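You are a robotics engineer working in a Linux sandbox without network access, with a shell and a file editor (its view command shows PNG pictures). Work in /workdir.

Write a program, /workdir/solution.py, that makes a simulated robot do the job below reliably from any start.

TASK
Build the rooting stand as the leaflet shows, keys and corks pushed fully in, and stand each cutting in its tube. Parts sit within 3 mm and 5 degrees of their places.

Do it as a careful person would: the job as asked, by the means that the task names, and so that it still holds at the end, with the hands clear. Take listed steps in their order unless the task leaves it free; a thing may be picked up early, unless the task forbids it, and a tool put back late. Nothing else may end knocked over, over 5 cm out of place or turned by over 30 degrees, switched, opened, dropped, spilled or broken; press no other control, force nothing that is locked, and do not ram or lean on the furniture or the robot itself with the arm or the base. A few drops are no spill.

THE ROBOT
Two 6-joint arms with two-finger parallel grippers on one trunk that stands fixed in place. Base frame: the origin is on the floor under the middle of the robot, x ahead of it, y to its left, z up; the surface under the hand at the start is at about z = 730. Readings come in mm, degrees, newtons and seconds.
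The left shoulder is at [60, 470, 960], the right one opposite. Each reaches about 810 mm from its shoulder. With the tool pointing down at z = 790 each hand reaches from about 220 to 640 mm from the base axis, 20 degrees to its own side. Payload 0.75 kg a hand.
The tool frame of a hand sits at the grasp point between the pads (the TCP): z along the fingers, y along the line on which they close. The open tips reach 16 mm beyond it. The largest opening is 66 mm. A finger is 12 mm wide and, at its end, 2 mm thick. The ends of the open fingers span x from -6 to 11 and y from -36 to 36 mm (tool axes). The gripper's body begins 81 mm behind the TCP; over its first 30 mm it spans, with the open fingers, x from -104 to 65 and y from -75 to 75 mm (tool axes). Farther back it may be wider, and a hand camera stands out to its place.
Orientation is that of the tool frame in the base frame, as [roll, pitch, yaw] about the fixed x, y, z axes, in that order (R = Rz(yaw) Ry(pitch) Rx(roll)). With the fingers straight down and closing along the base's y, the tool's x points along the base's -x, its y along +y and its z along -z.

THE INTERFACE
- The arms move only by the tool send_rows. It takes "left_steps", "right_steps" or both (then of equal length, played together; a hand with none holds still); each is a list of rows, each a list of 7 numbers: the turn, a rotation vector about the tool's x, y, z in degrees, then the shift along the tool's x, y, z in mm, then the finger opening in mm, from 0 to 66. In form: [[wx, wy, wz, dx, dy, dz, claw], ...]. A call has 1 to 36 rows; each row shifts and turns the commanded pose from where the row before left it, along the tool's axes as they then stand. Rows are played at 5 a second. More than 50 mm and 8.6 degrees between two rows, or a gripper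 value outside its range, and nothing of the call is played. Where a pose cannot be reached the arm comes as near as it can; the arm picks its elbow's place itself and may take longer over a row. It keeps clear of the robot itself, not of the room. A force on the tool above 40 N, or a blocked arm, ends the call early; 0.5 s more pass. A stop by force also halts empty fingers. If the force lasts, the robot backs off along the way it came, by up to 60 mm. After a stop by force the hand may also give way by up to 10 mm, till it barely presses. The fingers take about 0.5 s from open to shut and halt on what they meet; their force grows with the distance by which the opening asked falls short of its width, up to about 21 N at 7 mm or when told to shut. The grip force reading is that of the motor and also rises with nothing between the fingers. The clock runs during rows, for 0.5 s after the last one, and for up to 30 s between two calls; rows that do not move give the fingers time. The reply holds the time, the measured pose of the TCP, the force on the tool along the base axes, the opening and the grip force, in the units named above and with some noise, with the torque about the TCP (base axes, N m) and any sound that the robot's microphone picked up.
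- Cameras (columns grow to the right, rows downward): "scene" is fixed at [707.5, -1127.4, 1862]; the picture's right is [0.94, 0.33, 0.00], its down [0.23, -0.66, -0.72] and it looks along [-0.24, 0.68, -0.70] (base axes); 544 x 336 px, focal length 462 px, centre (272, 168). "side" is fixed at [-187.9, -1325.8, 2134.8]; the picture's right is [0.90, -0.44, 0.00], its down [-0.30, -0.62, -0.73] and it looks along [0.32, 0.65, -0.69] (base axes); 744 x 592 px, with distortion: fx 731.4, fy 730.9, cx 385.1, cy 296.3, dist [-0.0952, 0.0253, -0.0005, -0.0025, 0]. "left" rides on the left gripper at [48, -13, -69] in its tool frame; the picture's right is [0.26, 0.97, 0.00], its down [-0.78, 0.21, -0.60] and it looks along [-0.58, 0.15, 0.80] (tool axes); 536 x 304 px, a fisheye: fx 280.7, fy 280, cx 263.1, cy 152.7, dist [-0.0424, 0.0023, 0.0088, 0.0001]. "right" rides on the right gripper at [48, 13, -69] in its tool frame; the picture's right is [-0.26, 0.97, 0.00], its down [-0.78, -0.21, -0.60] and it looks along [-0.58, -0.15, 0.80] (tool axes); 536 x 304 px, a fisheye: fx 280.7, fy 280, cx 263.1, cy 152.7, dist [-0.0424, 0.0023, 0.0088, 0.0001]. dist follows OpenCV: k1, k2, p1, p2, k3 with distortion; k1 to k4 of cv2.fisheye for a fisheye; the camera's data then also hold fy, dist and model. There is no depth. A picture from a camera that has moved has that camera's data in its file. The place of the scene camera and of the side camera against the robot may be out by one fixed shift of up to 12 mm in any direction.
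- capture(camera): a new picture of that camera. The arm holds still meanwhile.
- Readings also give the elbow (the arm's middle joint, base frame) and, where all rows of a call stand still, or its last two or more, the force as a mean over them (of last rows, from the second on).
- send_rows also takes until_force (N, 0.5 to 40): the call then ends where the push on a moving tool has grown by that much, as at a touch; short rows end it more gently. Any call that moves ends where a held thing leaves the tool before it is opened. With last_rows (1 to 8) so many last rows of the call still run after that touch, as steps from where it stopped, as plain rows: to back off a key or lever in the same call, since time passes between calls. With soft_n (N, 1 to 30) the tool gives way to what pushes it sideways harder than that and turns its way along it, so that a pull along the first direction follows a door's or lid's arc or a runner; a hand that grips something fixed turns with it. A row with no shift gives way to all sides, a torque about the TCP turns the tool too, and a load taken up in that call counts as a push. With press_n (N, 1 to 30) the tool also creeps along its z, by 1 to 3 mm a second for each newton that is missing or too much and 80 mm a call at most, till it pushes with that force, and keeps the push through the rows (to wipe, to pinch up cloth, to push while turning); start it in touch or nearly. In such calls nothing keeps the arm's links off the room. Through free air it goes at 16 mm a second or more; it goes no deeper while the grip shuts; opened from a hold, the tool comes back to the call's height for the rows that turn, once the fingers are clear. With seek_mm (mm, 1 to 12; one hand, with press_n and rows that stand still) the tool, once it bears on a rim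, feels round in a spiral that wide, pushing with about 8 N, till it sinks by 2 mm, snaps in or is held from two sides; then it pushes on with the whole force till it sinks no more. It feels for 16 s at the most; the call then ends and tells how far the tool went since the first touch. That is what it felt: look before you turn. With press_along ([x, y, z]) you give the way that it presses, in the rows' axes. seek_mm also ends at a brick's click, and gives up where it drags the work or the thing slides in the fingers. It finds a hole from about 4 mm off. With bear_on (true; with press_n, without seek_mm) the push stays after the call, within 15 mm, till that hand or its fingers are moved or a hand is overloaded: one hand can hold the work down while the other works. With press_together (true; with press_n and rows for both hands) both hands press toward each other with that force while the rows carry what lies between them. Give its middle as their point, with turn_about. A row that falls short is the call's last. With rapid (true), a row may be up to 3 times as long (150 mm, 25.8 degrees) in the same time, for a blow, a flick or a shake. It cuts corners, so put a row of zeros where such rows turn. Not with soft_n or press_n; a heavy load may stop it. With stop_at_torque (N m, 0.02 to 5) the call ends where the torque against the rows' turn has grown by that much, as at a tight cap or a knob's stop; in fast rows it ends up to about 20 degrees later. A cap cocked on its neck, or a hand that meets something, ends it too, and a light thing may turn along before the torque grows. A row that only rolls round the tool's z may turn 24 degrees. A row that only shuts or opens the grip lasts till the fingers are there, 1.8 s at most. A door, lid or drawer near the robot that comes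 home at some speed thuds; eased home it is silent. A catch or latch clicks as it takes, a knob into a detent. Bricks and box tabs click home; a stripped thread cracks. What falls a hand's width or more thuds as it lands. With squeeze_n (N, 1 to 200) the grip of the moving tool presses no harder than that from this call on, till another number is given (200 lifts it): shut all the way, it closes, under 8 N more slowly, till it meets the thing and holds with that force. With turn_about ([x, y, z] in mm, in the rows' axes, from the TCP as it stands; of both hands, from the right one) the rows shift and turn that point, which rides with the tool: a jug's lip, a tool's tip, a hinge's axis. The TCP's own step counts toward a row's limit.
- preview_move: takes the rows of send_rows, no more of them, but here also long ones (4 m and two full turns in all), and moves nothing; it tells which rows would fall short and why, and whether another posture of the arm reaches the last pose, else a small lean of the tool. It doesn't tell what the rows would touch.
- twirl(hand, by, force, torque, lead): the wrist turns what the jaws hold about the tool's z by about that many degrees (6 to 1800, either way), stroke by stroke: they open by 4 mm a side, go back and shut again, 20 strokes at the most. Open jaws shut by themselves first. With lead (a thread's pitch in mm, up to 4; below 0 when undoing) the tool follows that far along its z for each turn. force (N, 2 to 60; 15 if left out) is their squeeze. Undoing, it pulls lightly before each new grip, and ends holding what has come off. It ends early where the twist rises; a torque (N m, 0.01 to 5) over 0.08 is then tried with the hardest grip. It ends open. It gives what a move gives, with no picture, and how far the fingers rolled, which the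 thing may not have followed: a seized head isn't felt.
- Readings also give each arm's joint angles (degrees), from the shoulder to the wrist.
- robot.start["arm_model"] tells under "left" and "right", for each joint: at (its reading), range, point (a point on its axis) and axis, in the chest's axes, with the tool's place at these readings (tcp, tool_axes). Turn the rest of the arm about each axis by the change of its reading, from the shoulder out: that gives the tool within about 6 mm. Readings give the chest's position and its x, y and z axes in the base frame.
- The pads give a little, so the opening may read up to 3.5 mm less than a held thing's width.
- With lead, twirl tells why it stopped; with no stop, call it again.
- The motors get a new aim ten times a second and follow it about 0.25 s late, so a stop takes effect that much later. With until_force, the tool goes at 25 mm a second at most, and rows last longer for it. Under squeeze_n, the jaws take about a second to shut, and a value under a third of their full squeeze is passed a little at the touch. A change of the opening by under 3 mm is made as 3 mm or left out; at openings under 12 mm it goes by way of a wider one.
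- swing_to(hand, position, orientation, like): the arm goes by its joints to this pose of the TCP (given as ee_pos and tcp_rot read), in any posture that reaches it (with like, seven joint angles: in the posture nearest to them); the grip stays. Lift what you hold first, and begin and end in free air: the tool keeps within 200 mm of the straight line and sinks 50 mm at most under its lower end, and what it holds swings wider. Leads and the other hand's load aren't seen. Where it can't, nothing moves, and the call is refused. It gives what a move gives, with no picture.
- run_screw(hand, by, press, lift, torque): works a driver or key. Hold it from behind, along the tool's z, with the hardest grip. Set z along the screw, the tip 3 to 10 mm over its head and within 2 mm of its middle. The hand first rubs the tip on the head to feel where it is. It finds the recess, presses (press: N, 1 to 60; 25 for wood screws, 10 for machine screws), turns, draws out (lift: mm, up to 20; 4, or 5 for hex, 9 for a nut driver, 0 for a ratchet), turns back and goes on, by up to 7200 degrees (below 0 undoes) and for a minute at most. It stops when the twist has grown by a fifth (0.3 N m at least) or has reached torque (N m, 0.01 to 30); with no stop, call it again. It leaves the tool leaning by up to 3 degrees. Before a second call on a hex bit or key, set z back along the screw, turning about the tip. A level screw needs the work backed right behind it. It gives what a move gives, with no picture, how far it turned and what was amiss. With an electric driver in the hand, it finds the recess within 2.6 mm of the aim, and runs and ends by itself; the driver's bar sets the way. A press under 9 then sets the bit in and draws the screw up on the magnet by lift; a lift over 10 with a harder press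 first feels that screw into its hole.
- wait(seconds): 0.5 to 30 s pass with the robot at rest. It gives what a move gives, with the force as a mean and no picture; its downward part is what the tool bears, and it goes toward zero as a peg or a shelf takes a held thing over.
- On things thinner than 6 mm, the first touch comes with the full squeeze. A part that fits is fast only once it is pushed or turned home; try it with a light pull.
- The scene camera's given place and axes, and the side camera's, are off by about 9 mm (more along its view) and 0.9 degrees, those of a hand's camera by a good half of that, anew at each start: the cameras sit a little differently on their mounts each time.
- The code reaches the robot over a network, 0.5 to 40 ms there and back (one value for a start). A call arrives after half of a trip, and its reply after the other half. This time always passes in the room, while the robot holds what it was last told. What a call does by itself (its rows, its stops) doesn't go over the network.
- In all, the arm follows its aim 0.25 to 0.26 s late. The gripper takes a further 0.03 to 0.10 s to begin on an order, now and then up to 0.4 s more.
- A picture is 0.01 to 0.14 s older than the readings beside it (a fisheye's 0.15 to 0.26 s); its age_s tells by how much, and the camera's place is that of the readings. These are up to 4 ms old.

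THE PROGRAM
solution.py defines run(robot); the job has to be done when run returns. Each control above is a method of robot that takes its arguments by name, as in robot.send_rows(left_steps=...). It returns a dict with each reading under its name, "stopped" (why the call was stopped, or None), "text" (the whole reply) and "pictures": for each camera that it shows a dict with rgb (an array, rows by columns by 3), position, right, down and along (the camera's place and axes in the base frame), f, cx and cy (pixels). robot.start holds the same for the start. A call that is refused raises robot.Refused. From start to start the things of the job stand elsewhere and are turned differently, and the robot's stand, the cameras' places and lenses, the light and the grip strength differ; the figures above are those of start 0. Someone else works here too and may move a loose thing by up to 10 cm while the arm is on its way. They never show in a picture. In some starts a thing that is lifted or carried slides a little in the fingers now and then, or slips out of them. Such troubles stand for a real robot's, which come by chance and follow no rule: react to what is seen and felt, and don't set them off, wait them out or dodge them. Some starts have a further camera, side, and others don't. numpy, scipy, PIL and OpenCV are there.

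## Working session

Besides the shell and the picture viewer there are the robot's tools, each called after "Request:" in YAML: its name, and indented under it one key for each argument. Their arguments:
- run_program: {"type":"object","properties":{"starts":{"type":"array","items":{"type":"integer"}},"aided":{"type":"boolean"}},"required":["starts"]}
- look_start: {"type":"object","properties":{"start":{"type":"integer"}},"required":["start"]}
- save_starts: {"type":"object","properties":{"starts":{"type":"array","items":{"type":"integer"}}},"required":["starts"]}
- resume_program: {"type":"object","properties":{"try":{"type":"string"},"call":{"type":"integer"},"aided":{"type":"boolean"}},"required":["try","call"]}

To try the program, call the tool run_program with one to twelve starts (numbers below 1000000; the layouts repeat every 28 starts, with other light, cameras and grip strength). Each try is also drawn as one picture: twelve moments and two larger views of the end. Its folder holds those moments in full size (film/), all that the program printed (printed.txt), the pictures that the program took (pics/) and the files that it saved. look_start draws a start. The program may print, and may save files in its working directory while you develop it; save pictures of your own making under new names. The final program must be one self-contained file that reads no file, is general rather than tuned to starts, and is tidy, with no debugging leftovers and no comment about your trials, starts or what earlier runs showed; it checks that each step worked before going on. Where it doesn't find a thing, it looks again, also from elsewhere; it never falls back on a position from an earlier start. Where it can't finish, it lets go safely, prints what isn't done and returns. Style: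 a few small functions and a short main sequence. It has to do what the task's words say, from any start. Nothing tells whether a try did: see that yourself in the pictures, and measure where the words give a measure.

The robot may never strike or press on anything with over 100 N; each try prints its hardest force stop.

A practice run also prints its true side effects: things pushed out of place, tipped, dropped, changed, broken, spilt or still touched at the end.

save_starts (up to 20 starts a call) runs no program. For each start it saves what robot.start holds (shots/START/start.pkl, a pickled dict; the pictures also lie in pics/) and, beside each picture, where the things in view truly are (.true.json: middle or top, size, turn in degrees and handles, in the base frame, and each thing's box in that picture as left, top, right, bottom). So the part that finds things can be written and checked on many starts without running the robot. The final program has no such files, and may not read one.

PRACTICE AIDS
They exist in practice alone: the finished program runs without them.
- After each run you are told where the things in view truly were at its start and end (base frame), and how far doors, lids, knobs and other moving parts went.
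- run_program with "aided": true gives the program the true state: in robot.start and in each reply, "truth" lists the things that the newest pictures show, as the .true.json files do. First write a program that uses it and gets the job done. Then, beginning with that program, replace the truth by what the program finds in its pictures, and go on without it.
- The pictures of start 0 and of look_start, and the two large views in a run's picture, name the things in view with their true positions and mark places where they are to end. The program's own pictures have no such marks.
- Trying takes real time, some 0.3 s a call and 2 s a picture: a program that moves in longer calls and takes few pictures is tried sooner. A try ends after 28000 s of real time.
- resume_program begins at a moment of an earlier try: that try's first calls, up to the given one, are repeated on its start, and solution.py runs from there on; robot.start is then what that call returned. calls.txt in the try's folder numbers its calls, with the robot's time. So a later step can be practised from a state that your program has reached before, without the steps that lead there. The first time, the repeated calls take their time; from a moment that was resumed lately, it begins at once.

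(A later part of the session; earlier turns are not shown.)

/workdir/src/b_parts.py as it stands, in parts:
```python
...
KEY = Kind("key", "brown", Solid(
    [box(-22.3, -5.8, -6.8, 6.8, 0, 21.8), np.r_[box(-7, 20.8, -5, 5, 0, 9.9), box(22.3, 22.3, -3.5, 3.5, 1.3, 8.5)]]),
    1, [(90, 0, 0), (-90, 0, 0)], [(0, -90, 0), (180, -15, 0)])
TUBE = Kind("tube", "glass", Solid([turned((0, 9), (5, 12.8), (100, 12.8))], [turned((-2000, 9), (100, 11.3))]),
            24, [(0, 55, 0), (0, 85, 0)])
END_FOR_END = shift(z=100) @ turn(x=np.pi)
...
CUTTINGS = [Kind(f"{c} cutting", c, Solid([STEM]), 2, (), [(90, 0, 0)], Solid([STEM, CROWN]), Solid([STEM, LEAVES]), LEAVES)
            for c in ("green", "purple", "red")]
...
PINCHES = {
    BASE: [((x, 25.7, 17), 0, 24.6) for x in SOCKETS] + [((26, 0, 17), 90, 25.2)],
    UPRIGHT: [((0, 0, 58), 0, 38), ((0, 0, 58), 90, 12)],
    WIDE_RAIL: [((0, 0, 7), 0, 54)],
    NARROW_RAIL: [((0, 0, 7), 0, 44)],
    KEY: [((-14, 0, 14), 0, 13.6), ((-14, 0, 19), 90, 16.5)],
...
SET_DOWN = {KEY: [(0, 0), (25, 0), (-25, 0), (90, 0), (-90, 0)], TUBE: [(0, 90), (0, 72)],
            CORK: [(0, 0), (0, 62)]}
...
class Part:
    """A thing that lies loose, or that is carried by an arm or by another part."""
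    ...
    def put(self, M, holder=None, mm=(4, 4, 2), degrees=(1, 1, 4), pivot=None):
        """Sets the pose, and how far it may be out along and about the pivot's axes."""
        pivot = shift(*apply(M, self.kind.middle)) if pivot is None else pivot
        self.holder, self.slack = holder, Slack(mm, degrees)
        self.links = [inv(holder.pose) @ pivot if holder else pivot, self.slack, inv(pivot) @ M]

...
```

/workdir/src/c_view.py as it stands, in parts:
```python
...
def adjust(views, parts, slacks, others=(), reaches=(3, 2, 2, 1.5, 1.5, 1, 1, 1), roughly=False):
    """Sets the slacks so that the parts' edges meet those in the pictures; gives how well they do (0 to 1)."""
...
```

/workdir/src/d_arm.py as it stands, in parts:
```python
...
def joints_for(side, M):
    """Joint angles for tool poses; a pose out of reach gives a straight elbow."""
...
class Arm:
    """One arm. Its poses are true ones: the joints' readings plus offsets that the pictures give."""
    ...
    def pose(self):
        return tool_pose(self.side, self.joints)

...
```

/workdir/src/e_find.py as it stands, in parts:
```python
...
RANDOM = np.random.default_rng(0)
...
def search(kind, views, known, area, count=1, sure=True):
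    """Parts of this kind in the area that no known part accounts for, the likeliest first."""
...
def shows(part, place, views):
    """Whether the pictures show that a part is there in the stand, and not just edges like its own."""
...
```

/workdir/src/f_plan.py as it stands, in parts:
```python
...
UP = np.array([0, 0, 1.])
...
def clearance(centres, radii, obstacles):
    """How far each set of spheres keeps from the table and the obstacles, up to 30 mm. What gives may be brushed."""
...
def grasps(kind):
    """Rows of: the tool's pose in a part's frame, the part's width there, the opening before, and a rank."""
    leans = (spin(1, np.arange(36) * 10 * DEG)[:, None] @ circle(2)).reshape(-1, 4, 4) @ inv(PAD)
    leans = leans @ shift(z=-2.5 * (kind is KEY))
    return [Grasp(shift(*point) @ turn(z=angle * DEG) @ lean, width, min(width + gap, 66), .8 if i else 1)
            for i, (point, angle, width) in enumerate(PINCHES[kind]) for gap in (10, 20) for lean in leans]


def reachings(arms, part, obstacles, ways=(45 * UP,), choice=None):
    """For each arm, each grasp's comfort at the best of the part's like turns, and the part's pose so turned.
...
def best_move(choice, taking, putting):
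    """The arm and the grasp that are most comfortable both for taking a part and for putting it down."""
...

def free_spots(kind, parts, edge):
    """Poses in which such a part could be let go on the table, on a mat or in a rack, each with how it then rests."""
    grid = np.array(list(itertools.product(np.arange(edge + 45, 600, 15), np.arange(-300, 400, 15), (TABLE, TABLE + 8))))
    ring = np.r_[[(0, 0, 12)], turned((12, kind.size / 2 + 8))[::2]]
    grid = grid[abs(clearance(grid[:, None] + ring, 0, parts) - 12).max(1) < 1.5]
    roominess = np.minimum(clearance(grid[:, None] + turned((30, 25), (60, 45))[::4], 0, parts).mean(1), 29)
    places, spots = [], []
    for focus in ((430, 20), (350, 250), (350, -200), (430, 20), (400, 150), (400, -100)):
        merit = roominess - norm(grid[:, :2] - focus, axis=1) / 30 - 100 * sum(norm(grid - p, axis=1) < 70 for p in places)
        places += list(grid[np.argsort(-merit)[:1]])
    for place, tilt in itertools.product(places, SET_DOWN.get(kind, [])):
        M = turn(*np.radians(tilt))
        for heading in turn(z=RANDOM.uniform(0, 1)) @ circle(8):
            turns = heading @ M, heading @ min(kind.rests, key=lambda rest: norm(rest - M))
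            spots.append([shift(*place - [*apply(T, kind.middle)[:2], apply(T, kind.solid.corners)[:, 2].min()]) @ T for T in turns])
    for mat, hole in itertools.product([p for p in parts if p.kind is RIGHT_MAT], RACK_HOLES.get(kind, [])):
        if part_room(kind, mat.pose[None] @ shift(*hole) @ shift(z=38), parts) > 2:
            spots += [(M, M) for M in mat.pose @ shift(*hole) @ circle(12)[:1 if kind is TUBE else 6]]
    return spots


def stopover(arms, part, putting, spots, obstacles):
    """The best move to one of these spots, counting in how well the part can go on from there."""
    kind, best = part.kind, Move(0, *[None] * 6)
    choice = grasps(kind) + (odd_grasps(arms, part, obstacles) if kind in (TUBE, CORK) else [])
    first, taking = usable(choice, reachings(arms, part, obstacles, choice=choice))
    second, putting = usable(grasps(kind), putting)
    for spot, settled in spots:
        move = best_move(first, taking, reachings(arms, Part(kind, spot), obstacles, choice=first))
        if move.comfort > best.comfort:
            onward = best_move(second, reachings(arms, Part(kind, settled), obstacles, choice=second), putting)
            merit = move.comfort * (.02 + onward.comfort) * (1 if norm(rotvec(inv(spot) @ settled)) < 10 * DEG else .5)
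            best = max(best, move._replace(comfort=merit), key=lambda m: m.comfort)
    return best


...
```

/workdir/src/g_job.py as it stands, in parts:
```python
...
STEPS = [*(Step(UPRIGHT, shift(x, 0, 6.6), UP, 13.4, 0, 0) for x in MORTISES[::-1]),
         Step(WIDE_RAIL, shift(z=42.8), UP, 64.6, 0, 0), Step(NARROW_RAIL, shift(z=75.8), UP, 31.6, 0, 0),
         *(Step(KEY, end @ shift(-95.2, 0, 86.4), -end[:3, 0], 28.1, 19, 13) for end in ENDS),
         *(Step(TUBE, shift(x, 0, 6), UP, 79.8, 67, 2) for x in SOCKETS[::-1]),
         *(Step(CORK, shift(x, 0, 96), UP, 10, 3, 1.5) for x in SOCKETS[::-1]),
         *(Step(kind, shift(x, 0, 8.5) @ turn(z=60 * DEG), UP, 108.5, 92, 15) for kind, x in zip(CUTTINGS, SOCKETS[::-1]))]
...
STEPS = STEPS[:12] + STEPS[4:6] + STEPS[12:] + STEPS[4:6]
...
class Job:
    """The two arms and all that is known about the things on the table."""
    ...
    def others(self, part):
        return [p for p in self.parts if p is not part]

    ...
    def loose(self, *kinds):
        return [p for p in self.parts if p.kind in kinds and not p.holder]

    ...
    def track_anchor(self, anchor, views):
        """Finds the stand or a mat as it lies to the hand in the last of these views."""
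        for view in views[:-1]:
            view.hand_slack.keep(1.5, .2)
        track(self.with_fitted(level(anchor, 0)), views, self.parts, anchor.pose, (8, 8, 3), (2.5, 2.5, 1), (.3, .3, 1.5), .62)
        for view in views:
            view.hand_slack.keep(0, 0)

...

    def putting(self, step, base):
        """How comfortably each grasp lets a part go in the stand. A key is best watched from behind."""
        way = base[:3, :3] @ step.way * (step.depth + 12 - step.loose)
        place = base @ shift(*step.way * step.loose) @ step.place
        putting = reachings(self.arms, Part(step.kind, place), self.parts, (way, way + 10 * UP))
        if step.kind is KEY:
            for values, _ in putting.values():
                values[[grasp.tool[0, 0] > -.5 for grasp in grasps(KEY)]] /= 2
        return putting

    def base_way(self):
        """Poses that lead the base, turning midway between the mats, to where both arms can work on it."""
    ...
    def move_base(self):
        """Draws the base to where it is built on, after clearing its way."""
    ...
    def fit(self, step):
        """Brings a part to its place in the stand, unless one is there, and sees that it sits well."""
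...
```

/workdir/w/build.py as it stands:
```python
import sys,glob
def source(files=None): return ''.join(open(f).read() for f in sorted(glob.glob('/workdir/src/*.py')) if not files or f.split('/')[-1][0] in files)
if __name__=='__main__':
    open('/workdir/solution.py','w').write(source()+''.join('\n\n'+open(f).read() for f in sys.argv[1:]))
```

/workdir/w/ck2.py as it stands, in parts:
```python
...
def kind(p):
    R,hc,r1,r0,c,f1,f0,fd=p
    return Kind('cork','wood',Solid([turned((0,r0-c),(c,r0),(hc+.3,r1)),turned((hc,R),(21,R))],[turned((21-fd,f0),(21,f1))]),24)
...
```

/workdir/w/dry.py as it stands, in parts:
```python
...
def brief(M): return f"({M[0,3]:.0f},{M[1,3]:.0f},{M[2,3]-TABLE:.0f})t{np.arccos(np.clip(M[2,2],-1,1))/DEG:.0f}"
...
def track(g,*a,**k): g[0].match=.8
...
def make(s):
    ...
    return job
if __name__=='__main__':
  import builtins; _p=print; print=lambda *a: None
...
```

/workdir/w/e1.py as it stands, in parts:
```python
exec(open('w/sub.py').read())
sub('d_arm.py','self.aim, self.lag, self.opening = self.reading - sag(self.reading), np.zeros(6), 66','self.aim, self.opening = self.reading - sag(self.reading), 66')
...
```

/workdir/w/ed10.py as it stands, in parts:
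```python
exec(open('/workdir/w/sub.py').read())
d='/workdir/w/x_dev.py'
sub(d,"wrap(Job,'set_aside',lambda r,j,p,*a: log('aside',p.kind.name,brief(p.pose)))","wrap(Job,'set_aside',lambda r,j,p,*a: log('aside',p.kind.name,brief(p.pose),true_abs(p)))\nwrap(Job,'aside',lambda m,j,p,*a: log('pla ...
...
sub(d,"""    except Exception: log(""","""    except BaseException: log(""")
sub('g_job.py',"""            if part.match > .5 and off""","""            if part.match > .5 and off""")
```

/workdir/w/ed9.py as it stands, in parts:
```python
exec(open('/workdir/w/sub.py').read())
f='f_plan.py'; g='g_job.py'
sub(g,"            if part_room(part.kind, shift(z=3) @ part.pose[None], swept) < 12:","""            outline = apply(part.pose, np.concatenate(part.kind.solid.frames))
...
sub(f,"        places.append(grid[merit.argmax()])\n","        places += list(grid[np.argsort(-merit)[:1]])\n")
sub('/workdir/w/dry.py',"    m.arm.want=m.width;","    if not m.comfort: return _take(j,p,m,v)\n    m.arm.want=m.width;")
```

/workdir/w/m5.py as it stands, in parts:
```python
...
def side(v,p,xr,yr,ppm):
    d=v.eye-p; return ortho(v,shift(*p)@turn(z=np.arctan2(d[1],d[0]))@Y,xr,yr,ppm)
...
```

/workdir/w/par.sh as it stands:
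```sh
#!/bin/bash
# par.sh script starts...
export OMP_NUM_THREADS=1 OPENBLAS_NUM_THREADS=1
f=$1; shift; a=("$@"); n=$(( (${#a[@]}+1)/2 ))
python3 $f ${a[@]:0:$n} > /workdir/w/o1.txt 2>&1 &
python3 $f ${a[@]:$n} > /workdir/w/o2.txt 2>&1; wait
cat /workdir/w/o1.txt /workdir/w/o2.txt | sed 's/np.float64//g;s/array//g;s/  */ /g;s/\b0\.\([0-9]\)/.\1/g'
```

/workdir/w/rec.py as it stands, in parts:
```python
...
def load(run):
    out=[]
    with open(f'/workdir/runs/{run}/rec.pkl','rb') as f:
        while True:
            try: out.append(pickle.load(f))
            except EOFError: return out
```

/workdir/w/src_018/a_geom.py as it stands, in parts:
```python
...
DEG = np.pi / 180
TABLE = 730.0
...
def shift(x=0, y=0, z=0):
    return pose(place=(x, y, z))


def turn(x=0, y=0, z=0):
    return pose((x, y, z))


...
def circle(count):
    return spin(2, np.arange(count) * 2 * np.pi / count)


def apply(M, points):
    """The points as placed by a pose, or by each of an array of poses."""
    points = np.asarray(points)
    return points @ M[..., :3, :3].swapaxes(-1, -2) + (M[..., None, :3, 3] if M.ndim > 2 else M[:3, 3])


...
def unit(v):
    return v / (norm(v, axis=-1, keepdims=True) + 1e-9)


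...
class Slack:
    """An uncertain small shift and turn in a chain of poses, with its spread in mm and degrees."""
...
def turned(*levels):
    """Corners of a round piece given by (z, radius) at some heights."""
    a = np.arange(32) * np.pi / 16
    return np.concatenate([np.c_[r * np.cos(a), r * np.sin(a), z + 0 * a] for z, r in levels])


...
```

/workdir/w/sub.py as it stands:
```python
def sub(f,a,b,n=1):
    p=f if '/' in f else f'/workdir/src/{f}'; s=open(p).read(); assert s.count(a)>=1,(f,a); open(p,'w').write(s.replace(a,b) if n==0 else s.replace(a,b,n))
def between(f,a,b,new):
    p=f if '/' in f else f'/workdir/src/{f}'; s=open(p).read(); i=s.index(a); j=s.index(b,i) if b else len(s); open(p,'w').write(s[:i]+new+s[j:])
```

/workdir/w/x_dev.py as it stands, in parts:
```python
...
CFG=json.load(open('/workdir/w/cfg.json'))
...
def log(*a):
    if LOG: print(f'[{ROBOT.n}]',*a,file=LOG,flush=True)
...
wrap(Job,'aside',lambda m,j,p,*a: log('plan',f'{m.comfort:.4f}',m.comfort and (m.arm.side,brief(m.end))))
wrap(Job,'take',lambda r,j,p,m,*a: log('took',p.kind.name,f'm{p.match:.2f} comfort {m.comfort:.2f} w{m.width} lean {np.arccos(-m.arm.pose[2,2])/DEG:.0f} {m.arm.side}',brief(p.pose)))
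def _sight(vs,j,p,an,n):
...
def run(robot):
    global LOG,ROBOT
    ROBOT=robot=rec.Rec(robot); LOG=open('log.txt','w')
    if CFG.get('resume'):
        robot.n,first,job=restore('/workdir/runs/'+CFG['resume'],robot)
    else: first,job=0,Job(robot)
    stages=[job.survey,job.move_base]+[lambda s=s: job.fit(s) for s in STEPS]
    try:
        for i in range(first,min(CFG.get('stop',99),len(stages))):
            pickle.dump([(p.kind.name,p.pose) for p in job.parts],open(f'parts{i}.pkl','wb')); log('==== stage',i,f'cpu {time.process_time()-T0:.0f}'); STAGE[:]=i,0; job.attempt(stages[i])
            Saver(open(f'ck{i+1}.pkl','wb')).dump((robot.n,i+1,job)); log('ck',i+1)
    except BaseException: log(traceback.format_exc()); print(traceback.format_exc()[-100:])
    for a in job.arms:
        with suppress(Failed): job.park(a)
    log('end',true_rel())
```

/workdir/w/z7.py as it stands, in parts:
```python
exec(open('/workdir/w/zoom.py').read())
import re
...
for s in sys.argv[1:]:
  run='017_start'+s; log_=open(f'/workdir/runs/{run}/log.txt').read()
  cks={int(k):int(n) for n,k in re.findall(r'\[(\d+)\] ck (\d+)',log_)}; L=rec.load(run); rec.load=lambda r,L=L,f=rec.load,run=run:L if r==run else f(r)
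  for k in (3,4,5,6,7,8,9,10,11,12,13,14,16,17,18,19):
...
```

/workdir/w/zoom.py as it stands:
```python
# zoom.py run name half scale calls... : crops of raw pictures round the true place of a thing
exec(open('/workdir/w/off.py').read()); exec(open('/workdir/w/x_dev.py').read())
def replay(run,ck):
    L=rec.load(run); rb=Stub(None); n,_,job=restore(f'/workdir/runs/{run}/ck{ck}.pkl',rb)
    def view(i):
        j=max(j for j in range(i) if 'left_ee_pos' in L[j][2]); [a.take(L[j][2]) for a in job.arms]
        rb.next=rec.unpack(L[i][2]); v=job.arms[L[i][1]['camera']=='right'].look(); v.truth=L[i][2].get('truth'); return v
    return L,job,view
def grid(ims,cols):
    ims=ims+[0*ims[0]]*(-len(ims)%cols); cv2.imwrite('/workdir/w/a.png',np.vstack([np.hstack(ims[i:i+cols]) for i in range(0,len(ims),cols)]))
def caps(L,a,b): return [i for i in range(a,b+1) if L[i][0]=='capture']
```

```bash
cd /workdir && python3 - <<'E'
import re,glob,collections,numpy as np
D=collections.defaultdict(list)
for f in glob.glob('/workdir/runs/017_*/log.txt'):
    last=None;st=0
    for l in open(f):
        if l[0]!='[': continue
        if '==== stage' in l: st=int(l.split()[3]); last=None
        if ' sight ' in l: last=l
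        if 'checked' in l and last:
            v=np.array(re.search(r'sight \[([^\]]*)\]',last).group(1).split(),float); last=None
            lat=np.hypot(v[1],v[2]-87) if st in(6,7) else np.hypot(min(abs(v[0]-x) for x in(0,52,-52,95,-95)),v[1])
            D[st].append(round(float(lat),1))
for k in sorted(D): print(k,sorted(D[k]))
E
cat w/o1.txt w/o2.txt | cut -c1-300
```

```text
2 [0.1, 0.3, 0.3, 0.4, 0.4, 0.4, 0.5, 0.6, 1.0, 1.2]
3 [0.0, 0.3, 0.3, 0.3, 0.3, 0.4, 0.4, 0.5, 0.6, 0.6]
4 [0.2, 0.3, 0.4, 0.4, 0.4, 0.6, 1.1, 1.1, 1.6]
5 [0.1, 0.4, 0.5, 0.6, 0.9, 0.9, 1.1, 1.2, 1.3]
6 [0.2, 0.7, 0.7, 0.8, 0.9, 0.9, 0.9, 1.1]
7 [0.5, 0.6, 0.8, 0.9, 1.0, 1.1, 1.5, 2.2]
8 [0.1, 0.3, 0.6, 0.8, 1.2, 1.3, 1.4, 4.0]
9 [0.6, 0.8, 1.2, 1.2, 2.0, 2.0, 2.4, 3.7]
10 [0.3, 0.7, 0.9, 1.4, 1.6, 1.6, 1.7, 1.7]
11 [0.1, 0.4, 0.6, 0.7, 0.7, 0.9, 1.2, 1.5]
12 [0.7, 0.8, 1.3, 1.3, 1.3, 1.6, 1.9, 2.0]
13 [0.6, 0.9, 1.4, 1.6, 2.1, 2.1]
16 [3.5, 3.9, 4.6, 6.8, 17.5]
17 [2.2, 3.5, 9.0, 12.9]
18 [0.4, 2.2, 2.4, 18.7]
0 l25 | l98 l92 | l69 l65 | l92 wr89 l65 wl84 | r80 r96 r79 | r86 wl63 r97 wl64 A[ r33 ] r46 wl64 | | r3(5,52) r41 r41 | 42s 137
1 r29 | l98 l84 | l61 l58 | l97 wr89 l92 wl84 | r80 r90 r80 | r86 wl63 r96 wl64 r89 wl64 | | r23 r7(35,31) r41 | 27s 137
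2 l20 | l100 l94 | l68 l67 | l100 wr89 l73 wl89 | l89 r75 A[ r2(41,36) ] l2(8,23) | r76 wl64 r17 wl64 r12 wl64 | | r30 r41 r41 | 58s 143
3 A[ l85 ] l35 | l98 l97 | l64 l61 | l97 wr89 l65 wl84 | r80 r96 r63 | l100 wl63 r93 wl64 A[ r17 ] r53 wl64 | | r26 r41 r41 | 78s 146
4 A[ l27 ] l37 | l95 l75 | l67 l66 | A[ l1(73,79) ] A[ l11 ] l100 wl89 A[ l1(61,61) ] A[ l10(47,72) ] l90 wl84 | l59 r78 r49 | r56 wl62 r24 wl64 A[ r0(0,69) ] r51 wl64 | | r1(53,4) r37 r28 | 54s 148
5 r20 | l78 l32 | l54 l51 | l85 wr89 l40 wl84 | r69 r82 r72 | r76 wl53 r86 wl55 r59 wr62 | | r19 r41 r41 | 20s 148
6 A[ l45 ] l31 | l100 l100 | l64 l65 | l100 wl89 A[ l1(51,57) ] A[ l9(33,83) ] l100 wl89 | l50 l13 A[ r0(4,44) ] l5(19,26) | l69 wl64 r71 wl64 r68 wl64 | | l10 r7(34,34) r28 | 66s 148
7 l34 | l98 l93 | l67 l64 | l97 wr89 l93 wl84 | r80 r96 r75 | r86 wl63 r36 wl64 A[ r32 ] r44 wl64 | | r7(22,52) r41 r41 | 34s 149
8 A[ l77 ] l26 | l79 l33 | l57 l52 | l87 wr89 A[ l11 ] l75 wl84 | r66 r66 A[ r5(51,46) ] A[ r8(54,68) ] r3(15,23) | r66 wl53 r87 wl56 r95 wr61 | | r7(25,43) r41 r41 | 55s 151
9 l14 | l96 l82 | l65 l62 | l69 wr89 l46 wl83 | r81 r93 A[ r15 ] r18 | r87 wl62 r85 wl64 r53 wr64 | | r39 r41 r42 | 35s 154
14 A[ r18 ] r19 | l57 l16 | l44 l39 | l76 wr89 l30 wl83 | r58 r79 r12 | r66 wl47 r84 wl51 r89 wr54 | | r29 r41 r41 | 29s 136
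15 l24 | l98 l97 | l66 l62 | l97 wr89 A[ l2(79,79) ] A[ l10 ] l94 wl84 | r80 r75 A[ r13 ] r18 | r63 wl63 r50 wl64 r13 wl64 | | r2(9,30) r41 r42 | 53s 140
16 A[ l29 ] l37 | l100 l98 | l69 l67 | l100 wr89 l98 wl89 | l81 r82 A[ r5(60,65) drop ] l7(30,25) | r73 wl64 r76 wl64 r78 wl64 | | r26 r38 r42 | 53s 143
17 A[ r38 ] r15 | l84 l65 | l57 l53 | l89 wr89 l78 wl84 | r69 r88 r98 | r76 wl54 r71 wl57 r62 wr62 | | r26 r42 r41 | 32s 146
18 l37 | l97 l77 | l69 l66 | l100 wl89 l93 wl84 | r57 r59 A[ r0(1,34) ] l16 | l64 wl63 r60 wl64 r75 wl64 | | r15 r37 r30 | 34s 148
19 A[ r23 ] A[ r78 ] r19 | l85 l35 | l37 l57 | l88 wr89 A[ l9(42,83) ] l79 wl84 | r69 r89 r83 | r72 wl55 r70 wl58 r36 wr62 | | r14 r41 r42 | 44s 148
20 l37 | l100 l100 | l67 l66 | l100 wl89 l100 wl89 | l99 l71 r78 | l80 wl64 l15 wl64 r7(9,77) wl64 | | l12 r7(34,34) r30 | 47s 148
21 A[ r102 ] l32 | l98 l92 | l67 l63 | l97 wr89 l93 wl84 | r80 r96 r75 | r86 wl63 r89 wl64 r50 wl64 | | r26 r41 r41 | 29s 148
22 A[ l101 ] A[ r94 ] l29 | l100 l100 | l64 l64 | l100 wl89 A[ l0(37,37) ] A[ l10(41,72) ] l100 wl89 | l90 r66 r45 | l100 wl64 r70 wl64 r15 wl64 | | l13 r7(34,34) r25 | 84s 152
23 A[ l25 ] A[ r6(100,41) drop ] l37 | l98 l94 | l68 l64 | l97 wr89 l65 wl84 | r80 r82 A[ l4(14,100) ] l5(68,8) | r86 wl63 r78 wl64 r73 wl64 | | r3(5,52) r41 r42 | 74s 152
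24 l37 | l98 l90 | l65 l60 | l97 wr89 l84 wl84 | r80 r96 r33 | r86 wl63 r87 wl64 r86 wl64 | | r4(8,52) r41 r41 | 28s 152
25 l33 | l98 l96 | l65 l60 | l97 wr89 l47 wl84 | r80 r60 A[ r5(60,76) ] A[ l8(30,87) ] l6(23,25) | r88 wl63 r80 wl64 r72 wl64 | | r10 r41 r41 | 56s 157
```

```bash
cd /workdir && sleep 200; cat w/o1.txt w/o2.txt | cut -c1-300 | egrep '^(10|11|12|13|26|27) '; cat >> w/zoom.py <<'E'
Part.give,Part.origin,Part.misses=0,None,[]; Arm.sounds,Arm.aim_known=[],True; Job.sounds=[]
E
cat > w/z9.py <<'E'
# shows() on recorded checks + differential cue for tubes
exec(open('/workdir/w/zoom.py').read())
import re
def contrast(job,part,views):
    def m(M):
        q=Part(TUBE,M); return adjust(views,[q],[Slack()],job.others(part),(1,))
    B=job.base.pose; M=part.pose
    return m(M),np.mean([m(B@shift(x,y,z)@inv(B)@M) for x,y,z in((4,0,4),(-4,0,4),(0,4,4),(0,-4,4),(3,3,-4),(-3,-3,-4),(3,-3,-4),(-3,3,-4))])
for s in sys.argv[1:]:
  run='017_start'+s; log_=open(f'/workdir/runs/{run}/log.txt').read()
  cks={int(k):int(n) for n,k in re.findall(r'\[(\d+)\] ck (\d+)',log_)}; L=rec.load(run); rec.load=lambda r,L=L,f=rec.load,run=run:L if r==run else f(r)
  out=[]
  for k in (8,9,10,11,12,17):
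    if k not in cks: break
    L,job,view=replay(run,k); n=cks[k]; views=[view(i) for i in caps(L,n-3,n)[-2:]]; job.track_anchor(job.base,views)
    for there,step in((True,STEPS[k-3]),(False,STEPS[k-2])):
        if step.kind is KEY: continue
        place=job.base.pose@step.place
        p=min((p for p in job.parts if p.kind is step.kind),key=lambda p:norm(p.middle-apply(place,p.kind.middle))) if there else Part(step.kind,place)
        if not there: job.parts.append(p)
        p.put(place,job.base); track([p],views,job.parts,place@turn(x=np.pi/2),1+9*abs(step.way[[0,2,1]]),2,2,.68)
        if step.kind is TUBE: a,b=contrast(job,p,views); out.append(f"T{'+' if there else '-'}{p.match:.2f}/{a-b:.2f}")
        else: out.append(f"{step.kind.name[0]}{'+' if there else '-'}{int(shows(p,place,views))}")
  print(s,*out,flush=True)
E
w/par.sh w/z9.py 30 32 36 40 41 46 50 51
```

```text
10 l34 | l83 l61 | l61 l56 | l88 wr89 l12 wl84 | r68 r52 A[ r0(15,69) ] A[ r1(68,65) ] A[ r2(75,82) ] A[ r1(66,69) ] A[ r1(56,78) ] !the tube can't be taken so that it goes in! A[ r1(67,62) ] A[ r1(68,73) ] A[ r2(74,78) ] A[ r3(66,80) ] l0(1,28) | r73 wl54 r89 wl57 r45 wr61 | | r24 r41 r41 | 141s 15
11 l33 | l85 l50 | l59 l56 | l89 wr89 l78 wl84 | r71 r74 r65 | r76 wl55 r71 wl58 r41 wr63 | | r16 r41 r42 | 14s 157
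12 r29 | l76 l33 | l51 l47 | l82 wr89 A[ l0(32,31) ] A[ l7(44,72) ] l70 wl84 | r72 r84 r70 | r77 wl53 r59 wl53 A[ r8(15,80) ] r66 wr64 | | r26 r41 r42 | 24s 157
13 A[ l34 ] l37 | l100 l100 | l67 l66 | l87 wl89 l86 wl89 | l82 r67 A[ r0(1,48) drop ] A[ l28 ] l18 | r55 wl64 r58 wl64 r20 wl64 | | r1(53,3) r7(33,34) r14 | 39s 157
26 l37 | l98 l94 | l68 l65 | l97 wr89 l84 wl84 | r80 r96 r100 | r86 wl63 r97 wl64 r20 wl64 | | r6(19,52) r42 r41 | 37s 157
27 A[ l68 ] l37 | l100 l100 | l67 l65 | l100 wl89 l40 wl89 | r65 r77 A[ r2(28,82) drop ] A[ l11 ] l15 ~ goal21.1 fore30 start24 | r70 wl64 r82 wl64 l62 wl64 | | r27 r39 r41 | 53s 157
Traceback (most recent call last):
 File "/workdir/w/z9.py", line 23, in <module>
 else: out.append(f"{step.kind.name[0]}{'+' if there else '-'}{int(shows(p,place,views))}")
 ~~~~~^^^^^^^^^^^^^^^
 File "<string>", line 27, in g
 File "<string>", line 75, in <lambda>
 File "<string>", line 34, in true_rel
NameError: name 'ROBOT' is not defined
Traceback (most recent call last):
 File "/workdir/w/z9.py", line 23, in <module>
 else: out.append(f"{step.kind.name[0]}{'+' if there else '-'}{int(shows(p,place,views))}")
 ~~~~~^^^^^^^^^^^^^^^
 File "<string>", line 27, in g
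 File "<string>", line 75, in <lambda>
 File "<string>", line 34, in true_rel
NameError: name 'ROBOT' is not defined
```

```bash
cd /workdir && echo "ROBOT=types.SimpleNamespace(last={},n=0)" >> w/zoom.py && w/par.sh w/z9.py 30 32 36 40 41 46 50 51; V=1 w/par.sh w/dry.py 10 13 | cut -c1-1800
```

```text
30 T-.62/.00 T+.75/.14 T-.61/.05 T+.77/.14 T-.67/.08 T+.72/.09 c-0 c+1 c-0
32 T-.65/.05 T+.76/.17 T-.62/.03 T+.80/.16 T-.65/.09 T+.77/.17 c-0 c+1 c-0 g+1 p-0
36 T-.65/.02 T+.80/.11 T-.65/.02 T+.78/.11 T-.70/.05 T+.74/.04 c-0 c+1 c-0 g+0 p-0
40 T-.61/.01 T+.79/.13 T-.72/.06 T+.78/.11 T-.70/.06 T+.79/.13 c-0 c+1 c-0 g+1 p-0
41 T-.60/-.02 T+.75/.10 T-.69/.03 T+.80/.18 T-.64/.02 T+.69/.04 c-0 c+1 c-0
46 T-.66/.01 T+.81/.14 T-.70/.05 T+.79/.12 T-.71/.05 T+.81/.12 c-0 c+1 c-0 g+1 p-0
50 T-.62/.00 T+.80/.13 T-.70/.03 T+.81/.14 T-.66/.04 T+.80/.14 c-0 c+1 c-0
51 T-.65/.03 T+.79/.13 T-.67/.00 T+.80/.16 T-.68/-.01 T+.76/.12 c-0 c+1 c-0 g+0 p-0
10 l34(464,40,-0)t0lean10 | l83(522,203,13)t0lean30 l61(609,203,13)t0lean30 | l61(524,356,8)t0lean45 l56(524,276,8)t0lean15 | l88(360,300,8)t2lean45 wr89 l12(672,184,0)t5lean45 wl84 | r68(468,-211,8)t0lean15 r52(653,-135,8)t0lean15 A[ r0(12,66)(682,-278,10)t89lean30 ](523,-60,11)t90 A[ r1(66,65)(523,-60,11)t90lean30 ](511,-52,11)t90 A[ r1(68,74)(511,-52,11)t90lean45 ](506,-47,11)t90 A[ r1(61,64)(506,-47,11)t90lean30 ](530,-63,11)t90 l0(0,27)(530,-63,11)t90lean10 | r73(616,-197,8)t0lean45 wl54 r89(311,-163,0)t0lean15 wl57 r45(318,-288,8)t62lean15 wr61 | | r24(492,-267,10)t2lean30 r41(592,-268,10)t2lean45 r41(392,-267,12)t2lean15 | wr33 !there is no room for the hand! 40s 138
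13 A[ l34(380,11,15)t91lean10 ](371,-43,10)t0 l37(504,154,0)t0lean15 | l100(468,308,14)t0lean30 l100(556,309,14)t0lean0 | l67(469,461,8)t0lean45 l66(469,380,8)t0lean45 | l87(315,432,8)t2lean30 wl89 l86(273,311,8)t20lean45 wl89 | l82(371,-43,10)t0lean10 r67(304,-174,6)t0lean0 A[ r0(1,44)(624,-73,11)t59lean45 drop ](518,28,11)t90 A[ l28(518,28,11)t90lean15 ](373,386,19)t90 l18(373,386,19)t90lean30 | r55(462,-118,9)t0lean30 wl64 r58(285,-59,8)t60lean45 wl64 r20(560,-64,8)t0lean15 wl64 | | r1(53,3)(458,-178,11)t2lean45 r7(33,34)(558,-179,9)t2lean30 r14(358,-179,8)t2lean15 | wr33 wl3 39s 141
```

```bash
cd /workdir && cat > w/d1.py <<'E'
exec(open('/workdir/w/dry.py').read().replace("__name__=='__main__'","0"))
s=int(sys.argv[1]); job=make(s); job.move_base()
for step in STEPS[:int(sys.argv[2])]: job.fit(step)
step=STEPS[int(sys.argv[2])]; k=step.kind
print('edge',job.edge,'base',job.base.pose[:3,3],[(p.kind.name[:9],brief(p.pose)) for p in job.parts if not p.holder])
put=job.putting(step,job.base.pose); G=grasps(k)
for a in job.arms:
    v=put[a][0].reshape(-1,2,36,2)
    for i in range(len(v)): print(a.side[0],PINCHES[k][i][:2],' '.join(f'{x*100:2.0f}' for x in v[i].max((0,2))[8:29]))
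for part in job.loose(k):
  tk=reachings(job.arms,part,job.others(part))
  for a in job.arms:
    v=tk[a][0].reshape(-1,2,36,2)
    for i in range(len(v)):
        if v[i].any(): print('take',a.side[0],PINCHES[k][i][:2],' '.join(f'{x*100:2.0f}' for x in v[i].max((0,2))[8:29]))
if k is TUBE:
  for spot,settled in free_spots(k,job.others(part),job.edge):
    m=best_move(G,reachings(job.arms,Part(k,settled),job.others(part)),put)
    if m.comfort>.01: print(brief(settled),f'{m.comfort:.2f}',m.arm.side[0],end='; ')
E
python3 w/d1.py 10 8 | cut -c1-1500; python3 w/d1.py 13 14 | cut -c1-500
```

```text
edge 289.0 base [389.  20. 730.] [('robot', '(0,0,0)t0'), ('base', '(389,20,0)t0'), ('mat with ', '(493,282,-0)t0'), ('mat with ', '(492,-201,0)t0'), ('leaflet', '(732,5,5)t0'), ('tray', '(481,-453,-3)t0'), ('gap befor', '(289,0,0)t0'), ('other thi', '(493,282,-0)t0'), ('green cut', '(492,-267,10)t2'), ('purple cu', '(592,-268,10)t2'), ('red cutti', '(392,-267,12)t2'), ('cork', '(311,-163,0)t0'), ('cork', '(318,-288,8)t62'), ('cork', '(616,-197,8)t0'), ('tube', '(682,-278,10)t89')]
l ((0, 0, 89), 0) -0  0  0  2 10 30 41 76 87 97 92 97 87 76 41 30 10  2  0  0 -0
l ((0, 0, 55), 0) -0  0  0  0  0  4  5  9 22 26 26 26 22  9  5  4  0  0  0  0 -0
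l ((0, 0, 10), 0) -0  0  0  0  0  0  0  0  0  0  0  0  0  0  0  0  0  0  0  0 -0
r ((0, 0, 89), 0)  0  0  5 12 33 39 45 76 87 97 98 97 87 76 45 39 33 12  5  0 -0
r ((0, 0, 55), 0)  0  0  0  0  2  5  6 10 24 28 28 28 24 10  6  5  2  0  0  0 -0
r ((0, 0, 10), 0) -0  0  0  0  0  0  0  0  0  0  0  0  0  0  0  0  0  0  0  0 -0
take r ((0, 0, 55), 0)  0  0  0  0  0  0  0  0  0  0  0 -0 -0 -0 -0 -0 -0 -0 -0 -0 -0
take r ((0, 0, 10), 0)  0  0  0  0  0  0  0  0  0  0  0 -0 -0 -0 -0 -0 -0 -0 -0 -0 -0
(594,-12,12)t85 0.23 r; (577,22,12)t85 0.24 r; (541,35,12)t85 0.22 r; (507,18,12)t85 0.02 r; (593,-7,12)t85 0.24 r; (573,25,12)t85 0.24 r; (536,34,12)t85 0.21 r; (504,14,12)t85 0.02 r; (356,223,20)t85 0.22 l; (389,205,20)t85 0.17 l; (426,217,20)t85 0.17 l; (444,250,20)t85 0.17 l; (432,287,20)t85 0.29 l; (399,305,20)t85 0.18 l; (362,293,20)t85 0.13 l; (344,260,20)t85 0.21 l; (350,231,20)t85 0.21 l; (380,207,20)t85 0.17 l; (418,211,20)t85 0.17 l; (442,241,20)t85 0.17 l; (438,279,20)t85 0.23 l; (408,303,20)t85 0.22 l; (370,299,20)t85 0.15 l; (346,269,20)t85 0.20 l; (596,-4,12)t85 0.21 l; (629,15,12)t85 0.08 l; (638,52,12)t85 0.09 r; (619,85,12)t85 0.11 r; (582,94,12)t85 0.03 r; (570,-1,12)t85 0.07 l; (608,-1,12)t85 0.12 l; (635,64,12)t85 0.14 r; (608,91,12)t85 0.13 r; (570,91,12)t85 0.03 r; (423,266,20)t85 0.20 l; (450,239,20)t85 0.06 l; (488,239,20)t85 0.06 l; (515,266,20)t85 0.17 l; (515,304,20)t85 0.30 l; (488,331,20)t85 0.23 l; (450,331,20)t85 0.16 l; (423,304,20)t85 0.04 l; (427,258,20)t85 0.17 l; (459,236,20)t85 0.06 l; (496,243,20)t85 0.06 l; (518,275,20)t85 0.25 l; (511,312,20)t85 0.30 l; (479,334,20)t85 0.23 l; (442,327,20)t85 0.09 l; (420,295,20)t85 0.06 l; (358,295,20)t85 0.06 l; (394,280,20)t85 0.06 l; (429,294,20)t85 0.02 l; (444,330,20)t85 0.17 l; (430,365,20)t85 0.30 l; (394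,380,20)t85 0.30 l; (359,366,20)t85 0.21 l; (344,330,20)t85 0.21 l; (347,313,20)t85 0.17 l; (373,285,20)t85 0.04 l; (411,283,20)t85 0.03 l; (439,309,20)t85 0.15 l; (441,347,20)t85 0.17 l; (415,
edge 239.0 base [345.   105.03 730.  ] [('robot', '(0,0,0)t0'), ('base', '(345,105,0)t0'), ('mat with ', '(440,386,0)t0'), ('mat with ', '(458,-112,0)t0'), ('leaflet', '(691,67,6)t0'), ('tray', '(438,-348,-3)t0'), ('gap befor', '(239,0,0)t0'), ('other thi', '(440,386,-0)t0'), ('green cut', '(458,-178,11)t2'), ('purple cu', '(558,-179,9)t2'), ('red cutti', '(358,-179,8)t2')]
l ((0, 0, 104), 90)  0  0  0  3 13 53 61  4  0  0  0  0  0  4 61 53 13  3  0  0 -0
l ((0, 2.5, 104), 90)  0  0  0  2 10 42 37  0  0  0  0  0  0 28 49 42 12  2  0  0 -0
l ((0, -2.5, 104), 90)  0  0  0  2 12 42 49 28  0  0  0  0  0  0 37 42 10  2  0  0 -0
l ((0, 0, 104), 70) -0  0  0  4 15 42  1  0  0  0  0  0  0  0  1 42 15  4  0  0 -0
l ((0, 0, 104), 110)  0  0  0  0 14 33  1  0  0  0  0  0  0  0  1 33 14  0  0  0 -0
l ((0, 0, 104), 50) -0  0  0  0  0 -0  0  0  0  0  0  0  0  0  0  0  0  0  0 -0 -0
l ((0, 0, 104), 130)  0  0  6 27 36 27  0  0  0  0  0  0  0  0  0 27 36 27  6  0 -0
r ((0, 0, 104), 90) -0  0  0  0  0  0  0  0  0  0  0  0  0  0  0  0  0  0  0  0 -0
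r ((0, 2.5, 104), 90) -0  0  0  0  0  0  0  0  0  0  0  0  0  0  0  0  0  0  0  0 -0
r ((0, -2.5, 104), 90) -0  0  0  0  0  0  0  0  0  0  0  0  0  0  0  0  0  0  0  0 -0
r ((0, 0, 104), 70) -0  0  0  0  0  0  0  0  0  0  0  0  0  0  0  0  0  0  0  0 -0
r ((0, 0, 104), 110) -0  0  0  0  0  2  0  0  0  0  0  0  0  0  0  2  0  0  0  0 -0
r ((0, 0, 104), 50) -0  0  0  0  0  0  0  0  0  0  0  0  0  0  0  0  0  0  0  0 -0
r ((0, 0, 104), 130) -0  0  0  0  0  3  0  0  0  0  0  0  0  0  0  3  0  0  0  0 -0
take r ((0, 0, 104), 90) -0  0  0  0 31 12  9  4  0  0  0  0  0  4  9 12 31  0  0  0 -0
take r ((0, 2.5, 104), 90) -0  0  0  0 16  6  6  0  0  0  0  0  0 26  9 16 34  0  0  0 -0
take r ((0, -2.5, 104), 90) -0  0  0  0 34 16  9 26  0  0  0  0  0  0  6  6 16  0  0  0 -0
take r ((0, 0, 104), 110) -0  6  9 13 46 43  1  0  0  0  0  0  0  0  1 43 46 13  9  6  0
take r ((0, 0, 104), 130) -0  5  9 13 45 26  0  0  0  0  0  0  0  0  0 26 45 13  9  5  0
```

```bash
cd /workdir && python3 - <<'E'
exec(open('w/sub.py').read())
between('f_plan.py','def free_spots(','    for mat, hole in','''def free_spots(kind, parts, edge):
    """Poses in which such a part could be let go on the table, on a mat or in a rack, each with how it then rests."""
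    def level_at(points):
        return abs(clearance(points + 12 * UP, 0, parts) - 12).max(-1) < 1.5

    grid = np.array(list(itertools.product(np.arange(edge + 45, 600, 15), np.arange(-300, 400, 15), (TABLE, TABLE + 8))))
    grid = grid[level_at(grid[:, None] + turned((0, 0), (0, 30))[::2])]
    roominess = np.minimum(clearance(grid[:, None] + turned((30, 25), (60, 45))[::4], 0, parts).mean(1), 29)
    places, spots = [], []
    for *focus, leeway in ((430, 20, 30), (350, 250, 30), (350, -200, 30), (400, 150, 30), (400, -100, 8), (330, -60, 8),
                           (450, -60, 8), (470, 100, 15)):
        merit = roominess - norm(grid[:, :2] - focus, axis=1) / leeway - 100 * sum(norm(grid - p, axis=1) < 55 for p in places)
        places += list(grid[np.argsort(-merit)[:1]])
    for place, tilt in itertools.product(places, SET_DOWN.get(kind, [])):
        M = turn(*np.radians(tilt))
        for heading in turn(z=RANDOM.uniform(0, 1)) @ circle(12 if kind is TUBE else 8):
            turns = heading @ M, heading @ min(kind.rests, key=lambda rest: norm(rest - M))
            spot = [shift(*place - [*apply(T, kind.middle)[:2], apply(T, kind.solid.corners)[:, 2].min()]) @ T for T in turns]
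            outline = (apply(spot[1], kind.solid.corners) - place) * [1, 1, 0]
            if level_at(place + outline + 6 * unit(outline)):
                spots.append(spot)
''')
between('f_plan.py','    """The best move to one of these spots','    kind, best = part.kind','''    """The best move to one of these spots, counting in how well the part can go on from there, or be turned there."""
''')
sub('f_plan.py','''            merit = move.comfort * (.02 + onward.comfort) *''','''            elbow = max(joints_for(arm.side, shift(*apply(settled, kind.middle)) @ turn(x=np.pi))[2] for arm in arms)
            prospect = onward.comfort + np.interp(elbow / DEG, (20, 70), (.002, .03))
            merit = move.comfort * prospect *''')
between('g_job.py','    def putting(self','        if step.kind is KEY:\n            for values','''    def putting(self, step, base):
        """How comfortably each grasp lets a part go in the stand. A key is best watched from behind."""
        way = base[:3, :3] @ step.way * (step.depth + 12 - step.loose)
        place = base @ shift(*step.way * step.loose) @ step.place
        putting, *askew = (reachings(self.arms, Part(step.kind, place @ turn(z=a * DEG)), self.parts, (way, way + 10 * UP))
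                           for a in ((0, -20, 20) if step.kind in CUTTINGS else (0,)))
        for arm, other in itertools.product(self.arms, askew):
            (values, ends), (more, more_ends) = putting[arm], other[arm]
            better = more / 4 > values
            values[better], ends[better] = more[better] / 4, more_ends[better]
''')
E
time w/par.sh w/dry.py 10 13 4 0 2 6 8 18 | cut -c1-500
```

```text
10 l34 | l83 l61 | l61 l56 | l88 wr89 l12 wl84 | r68 r52 A[ r1(12,53) ] l6(21,27) | r73 wl54 r89 wl57 r45 wr61 | | r24 r41 r41 | 23s 137
13 A[ l46 ] l37 | l100 l100 | l65 l64 | l87 wl89 l86 wl89 | r49 l18 A[ r0(2,56) ] A[ l20 ] l5(19,24) | r55 wl64 r58 wl64 r20 wl64 | | r1(53,3) r10(68,57) r14 | 47s 140
4 A[ l41 ] l37 | l95 l75 | l66 l64 | A[ l1(73,78) ] A[ l11 ] l100 wl89 A[ l1(61,61) ] A[ l10 ] l90 wl84 | r58 r49 A[ l23 ] l7(38,19) | r55 wl62 r23 wl64 A[ r0(0,61) ] r54 wl64 | | r3(57,29) r37 r28 | 56s 143
0 l25 | l98 l92 | l69 l65 | l92 wr89 l65 wl84 | r80 r96 r79 | r86 wl63 r97 wl64 A[ r47 ] r55 wl64 | | r4(54,52) r41 r41 | 30s 143
2 l20 | l100 l94 | l68 l67 | l100 wr89 l73 wl89 | l89 r75 A[ r4(39,59) ] r3(10,33) | r76 wl64 r17 wl64 r12 wl64 | | r30 r41 r41 | 25s 137
6 A[ l46 ] l31 | l100 l100 | l64 l65 | l100 wl89 A[ l1(51,57) ] A[ l11 ] l100 wl89 | l50 A[ l35 ] A[ l35 ] l3(5,57) A[ r0(4,26) ] l6(72,8) | l69 wl64 r71 wl64 r68 wl64 | | l10 r10(68,57) r28 | 63s 141
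8 A[ l78 ] l26 | l79 l33 | l57 l52 | l87 wr89 A[ l11 ] l75 wl84 | r66 r66 A[ r15 ] r11 | r66 wl53 r87 wl56 r95 wr61 | | r7(25,43) r41 r41 | 29s 143
18 l37 | l97 l77 | l69 l66 | l100 wl89 l93 wl84 | r57 r59 A[ r0(1,25) ] l7(38,19) | l64 wl63 r60 wl64 r75 wl64 | | r15 r37 r30 | 19s 143
real	2m38.199s
user	4m51.554s
sys	0m2.280s
```

```bash
cd /workdir && (python3 w/d1.py 13 14 | cut -c1-200 | grep -v '^l' > w/o3.txt &  V=1 python3 w/dry.py 6 | cut -d'|' -f1,5; wait; cat w/o3.txt)
```

```text
6 A[ l46(315,121,13)t89lean30 ](398,245,11)t90 l31(521,137,-0)t0lean0 | l50(445,-90,7)t0lean10 A[ l35(398,245,11)t90lean15 ](401,214,11)t90 A[ l35(401,214,11)t90lean45 ](402,231,11)t90 l4(7,57)(402,231,11)t90lean45 A[ r0(4,17)(603,-59,13)t91lean45 ](498,55,11)t90 l7(29,25)(498,55,11)t90lean30 
edge 239.0 base [345.   105.03 730.  ] [('robot', '(0,0,0)t0'), ('base', '(345,105,0)t0'), ('mat with ', '(440,386,0)t0'), ('mat with ', '(458,-112,0)t0'), ('leaflet', '(691,67,6)t0'), ('tray', '(438,
r ((0, 0, 104), 90) -0  0  0  0  0  5  0  0  0  0  0  0  0  0  0  5  0  0  0  0 -0
r ((0, 2.5, 104), 90) -0  0  0  0  0  3  0  0  0  0  0  0  0  0  0  4  0  0  0  0 -0
r ((0, -2.5, 104), 90) -0  0  0  0  0  4  0  0  0  0  0  0  0  0  0  3  0  0  0  0 -0
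r ((0, 0, 104), 70) -0  0  0  0  0  0  0  0  0  0  0  0  0  0  0  0  0  0  0  0 -0
r ((0, 0, 104), 110) -0  0  0  0  0  2  0  0  0  0  0  0  0  0  0  2  0  0  0  0 -0
r ((0, 0, 104), 50) -0  0  0  0  0  0  0  0  0  0  0  0  0  0  0  0  0  0  0  0 -0
r ((0, 0, 104), 130) -0  0  0  0  0  3  0  0  0  0  0  0  0  0  0  3  0  0  0  0 -0
take r ((0, 0, 104), 90) -0  0  0  0 31 12  9  4  0  0  0  0  0  4  9 12 31  0  0  0 -0
take r ((0, 2.5, 104), 90) -0  0  0  0 16  6  6  0  0  0  0  0  0 26  9 16 34  0  0  0 -0
take r ((0, -2.5, 104), 90) -0  0  0  0 34 16  9 26  0  0  0  0  0  0  6  6 16  0  0  0 -0
take r ((0, 0, 104), 110) -0  6  9 13 46 43  1  0  0  0  0  0  0  0  1 43 46 13  9  6  0
take r ((0, 0, 104), 130) -0  5  9 13 45 26  0  0  0  0  0  0  0  0  0 26 45 13  9  5  0
```

```bash
cd /workdir && sed -i 's/\[(0, 55, 0), (0, 85, 0)\]/[(0, 55, 0), (0, 89, 0)]/' src/b_parts.py && time w/par.sh w/dry.py 6 9 15 16 23 25 27 14 19 12 | cut -c1-500
```

```text
6 A[ l43 ] l31 | l100 l100 | l64 l65 | l100 wl89 A[ l1(51,57) ] A[ l11 ] l100 wl89 | l50 A[ l28 ] l77 A[ r0(3,17) ] l7(29,25) | l69 wl64 r71 wl64 r68 wl64 | | l10 r10(68,57) r28 | 45s 143
9 l14 | l96 l82 | l65 l62 | l69 wr89 l46 wl83 | r81 r93 A[ r16 ] r18 | r87 wl62 r85 wl64 r53 wr64 | | r39 r41 r42 | 34s 143
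15 l24 | l98 l97 | l66 l62 | l97 wr89 A[ l2(79,79) ] A[ l10 ] l94 wl84 | r80 r75 A[ r13 ] r18 | r63 wl63 r50 wl64 r13 wl64 | | r4(53,52) r41 r42 | 39s 143
16 A[ l43 ] l37 | l100 l98 | l67 l64 | l100 wr89 l98 wl89 | l78 l20 A[ r2(55,71) ] r1(4,33) | r73 wl64 r76 wl64 r78 wl64 | | r26 r38 r42 | 44s 146
23 A[ l40 ] A[ r41 ] l37 | l98 l94 | l66 l63 | l97 wr89 l65 wl84 | r80 l15 A[ l13 ] l7(29,25) | r86 wl63 r76 wl64 r73 wl64 | | r4(53,52) r41 r42 | 59s 146
25 l33 | l98 l96 | l65 l60 | l97 wr89 l47 wl84 | r80 r60 A[ r3(60,53) ] r10(25,39) | r88 wl63 r80 wl64 r72 wl64 | | r10 r41 r41 | 21s 137
27 A[ l69 ] l37 | l100 l100 | l67 l65 | l100 wl89 l40 wl89 | r65 r77 A[ r0(20,83) ] A[ l1(5,17) ] r96 | r70 wl64 r82 wl64 l62 wl64 | | r27 r39 r41 | 50s 140
14 A[ r18 ] r19 | l57 l16 | l44 l39 | l76 wr89 l30 wl83 | r58 r79 r12 | r66 wl47 r84 wl51 r89 wr54 | | r29 r41 r41 | 26s 143
19 A[ r33 ] A[ r79 ] r19 | l85 l35 | l37 l57 | l88 wr89 A[ l9(42,83) ] l79 wl84 | r69 r82 r16 | r72 wl55 r70 wl58 r36 wr62 | | r14 r41 r42 | 44s 146
12 r29 | l76 l33 | l51 l47 | l82 wr89 A[ l0(32,31) ] A[ l8(44,72) ] l70 wl84 | r72 r84 r70 | r77 wl53 r59 wl53 A[ r10(17,86) ] r58 wr64 | | r26 r41 r42 | 32s 146
real	3m43.530s
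user	6m33.097s
sys	0m2.349s
```

```bash
cd /workdir && python3 - <<'E'
exec(open('w/sub.py').read())
sub('/workdir/w/x_dev.py',"    stages=[job.survey","    for a in job.arms: a.aim_known=not CFG.get('renew')\n    stages=[job.survey")
E
echo '{"dump":1,"renew":1,"stop":4,"drop":{"11":[[2,2]],"21":[[3,4]]}}' > w/cfg.json && python3 w/build.py w/x_dev.py
```

```text
(no output)
```

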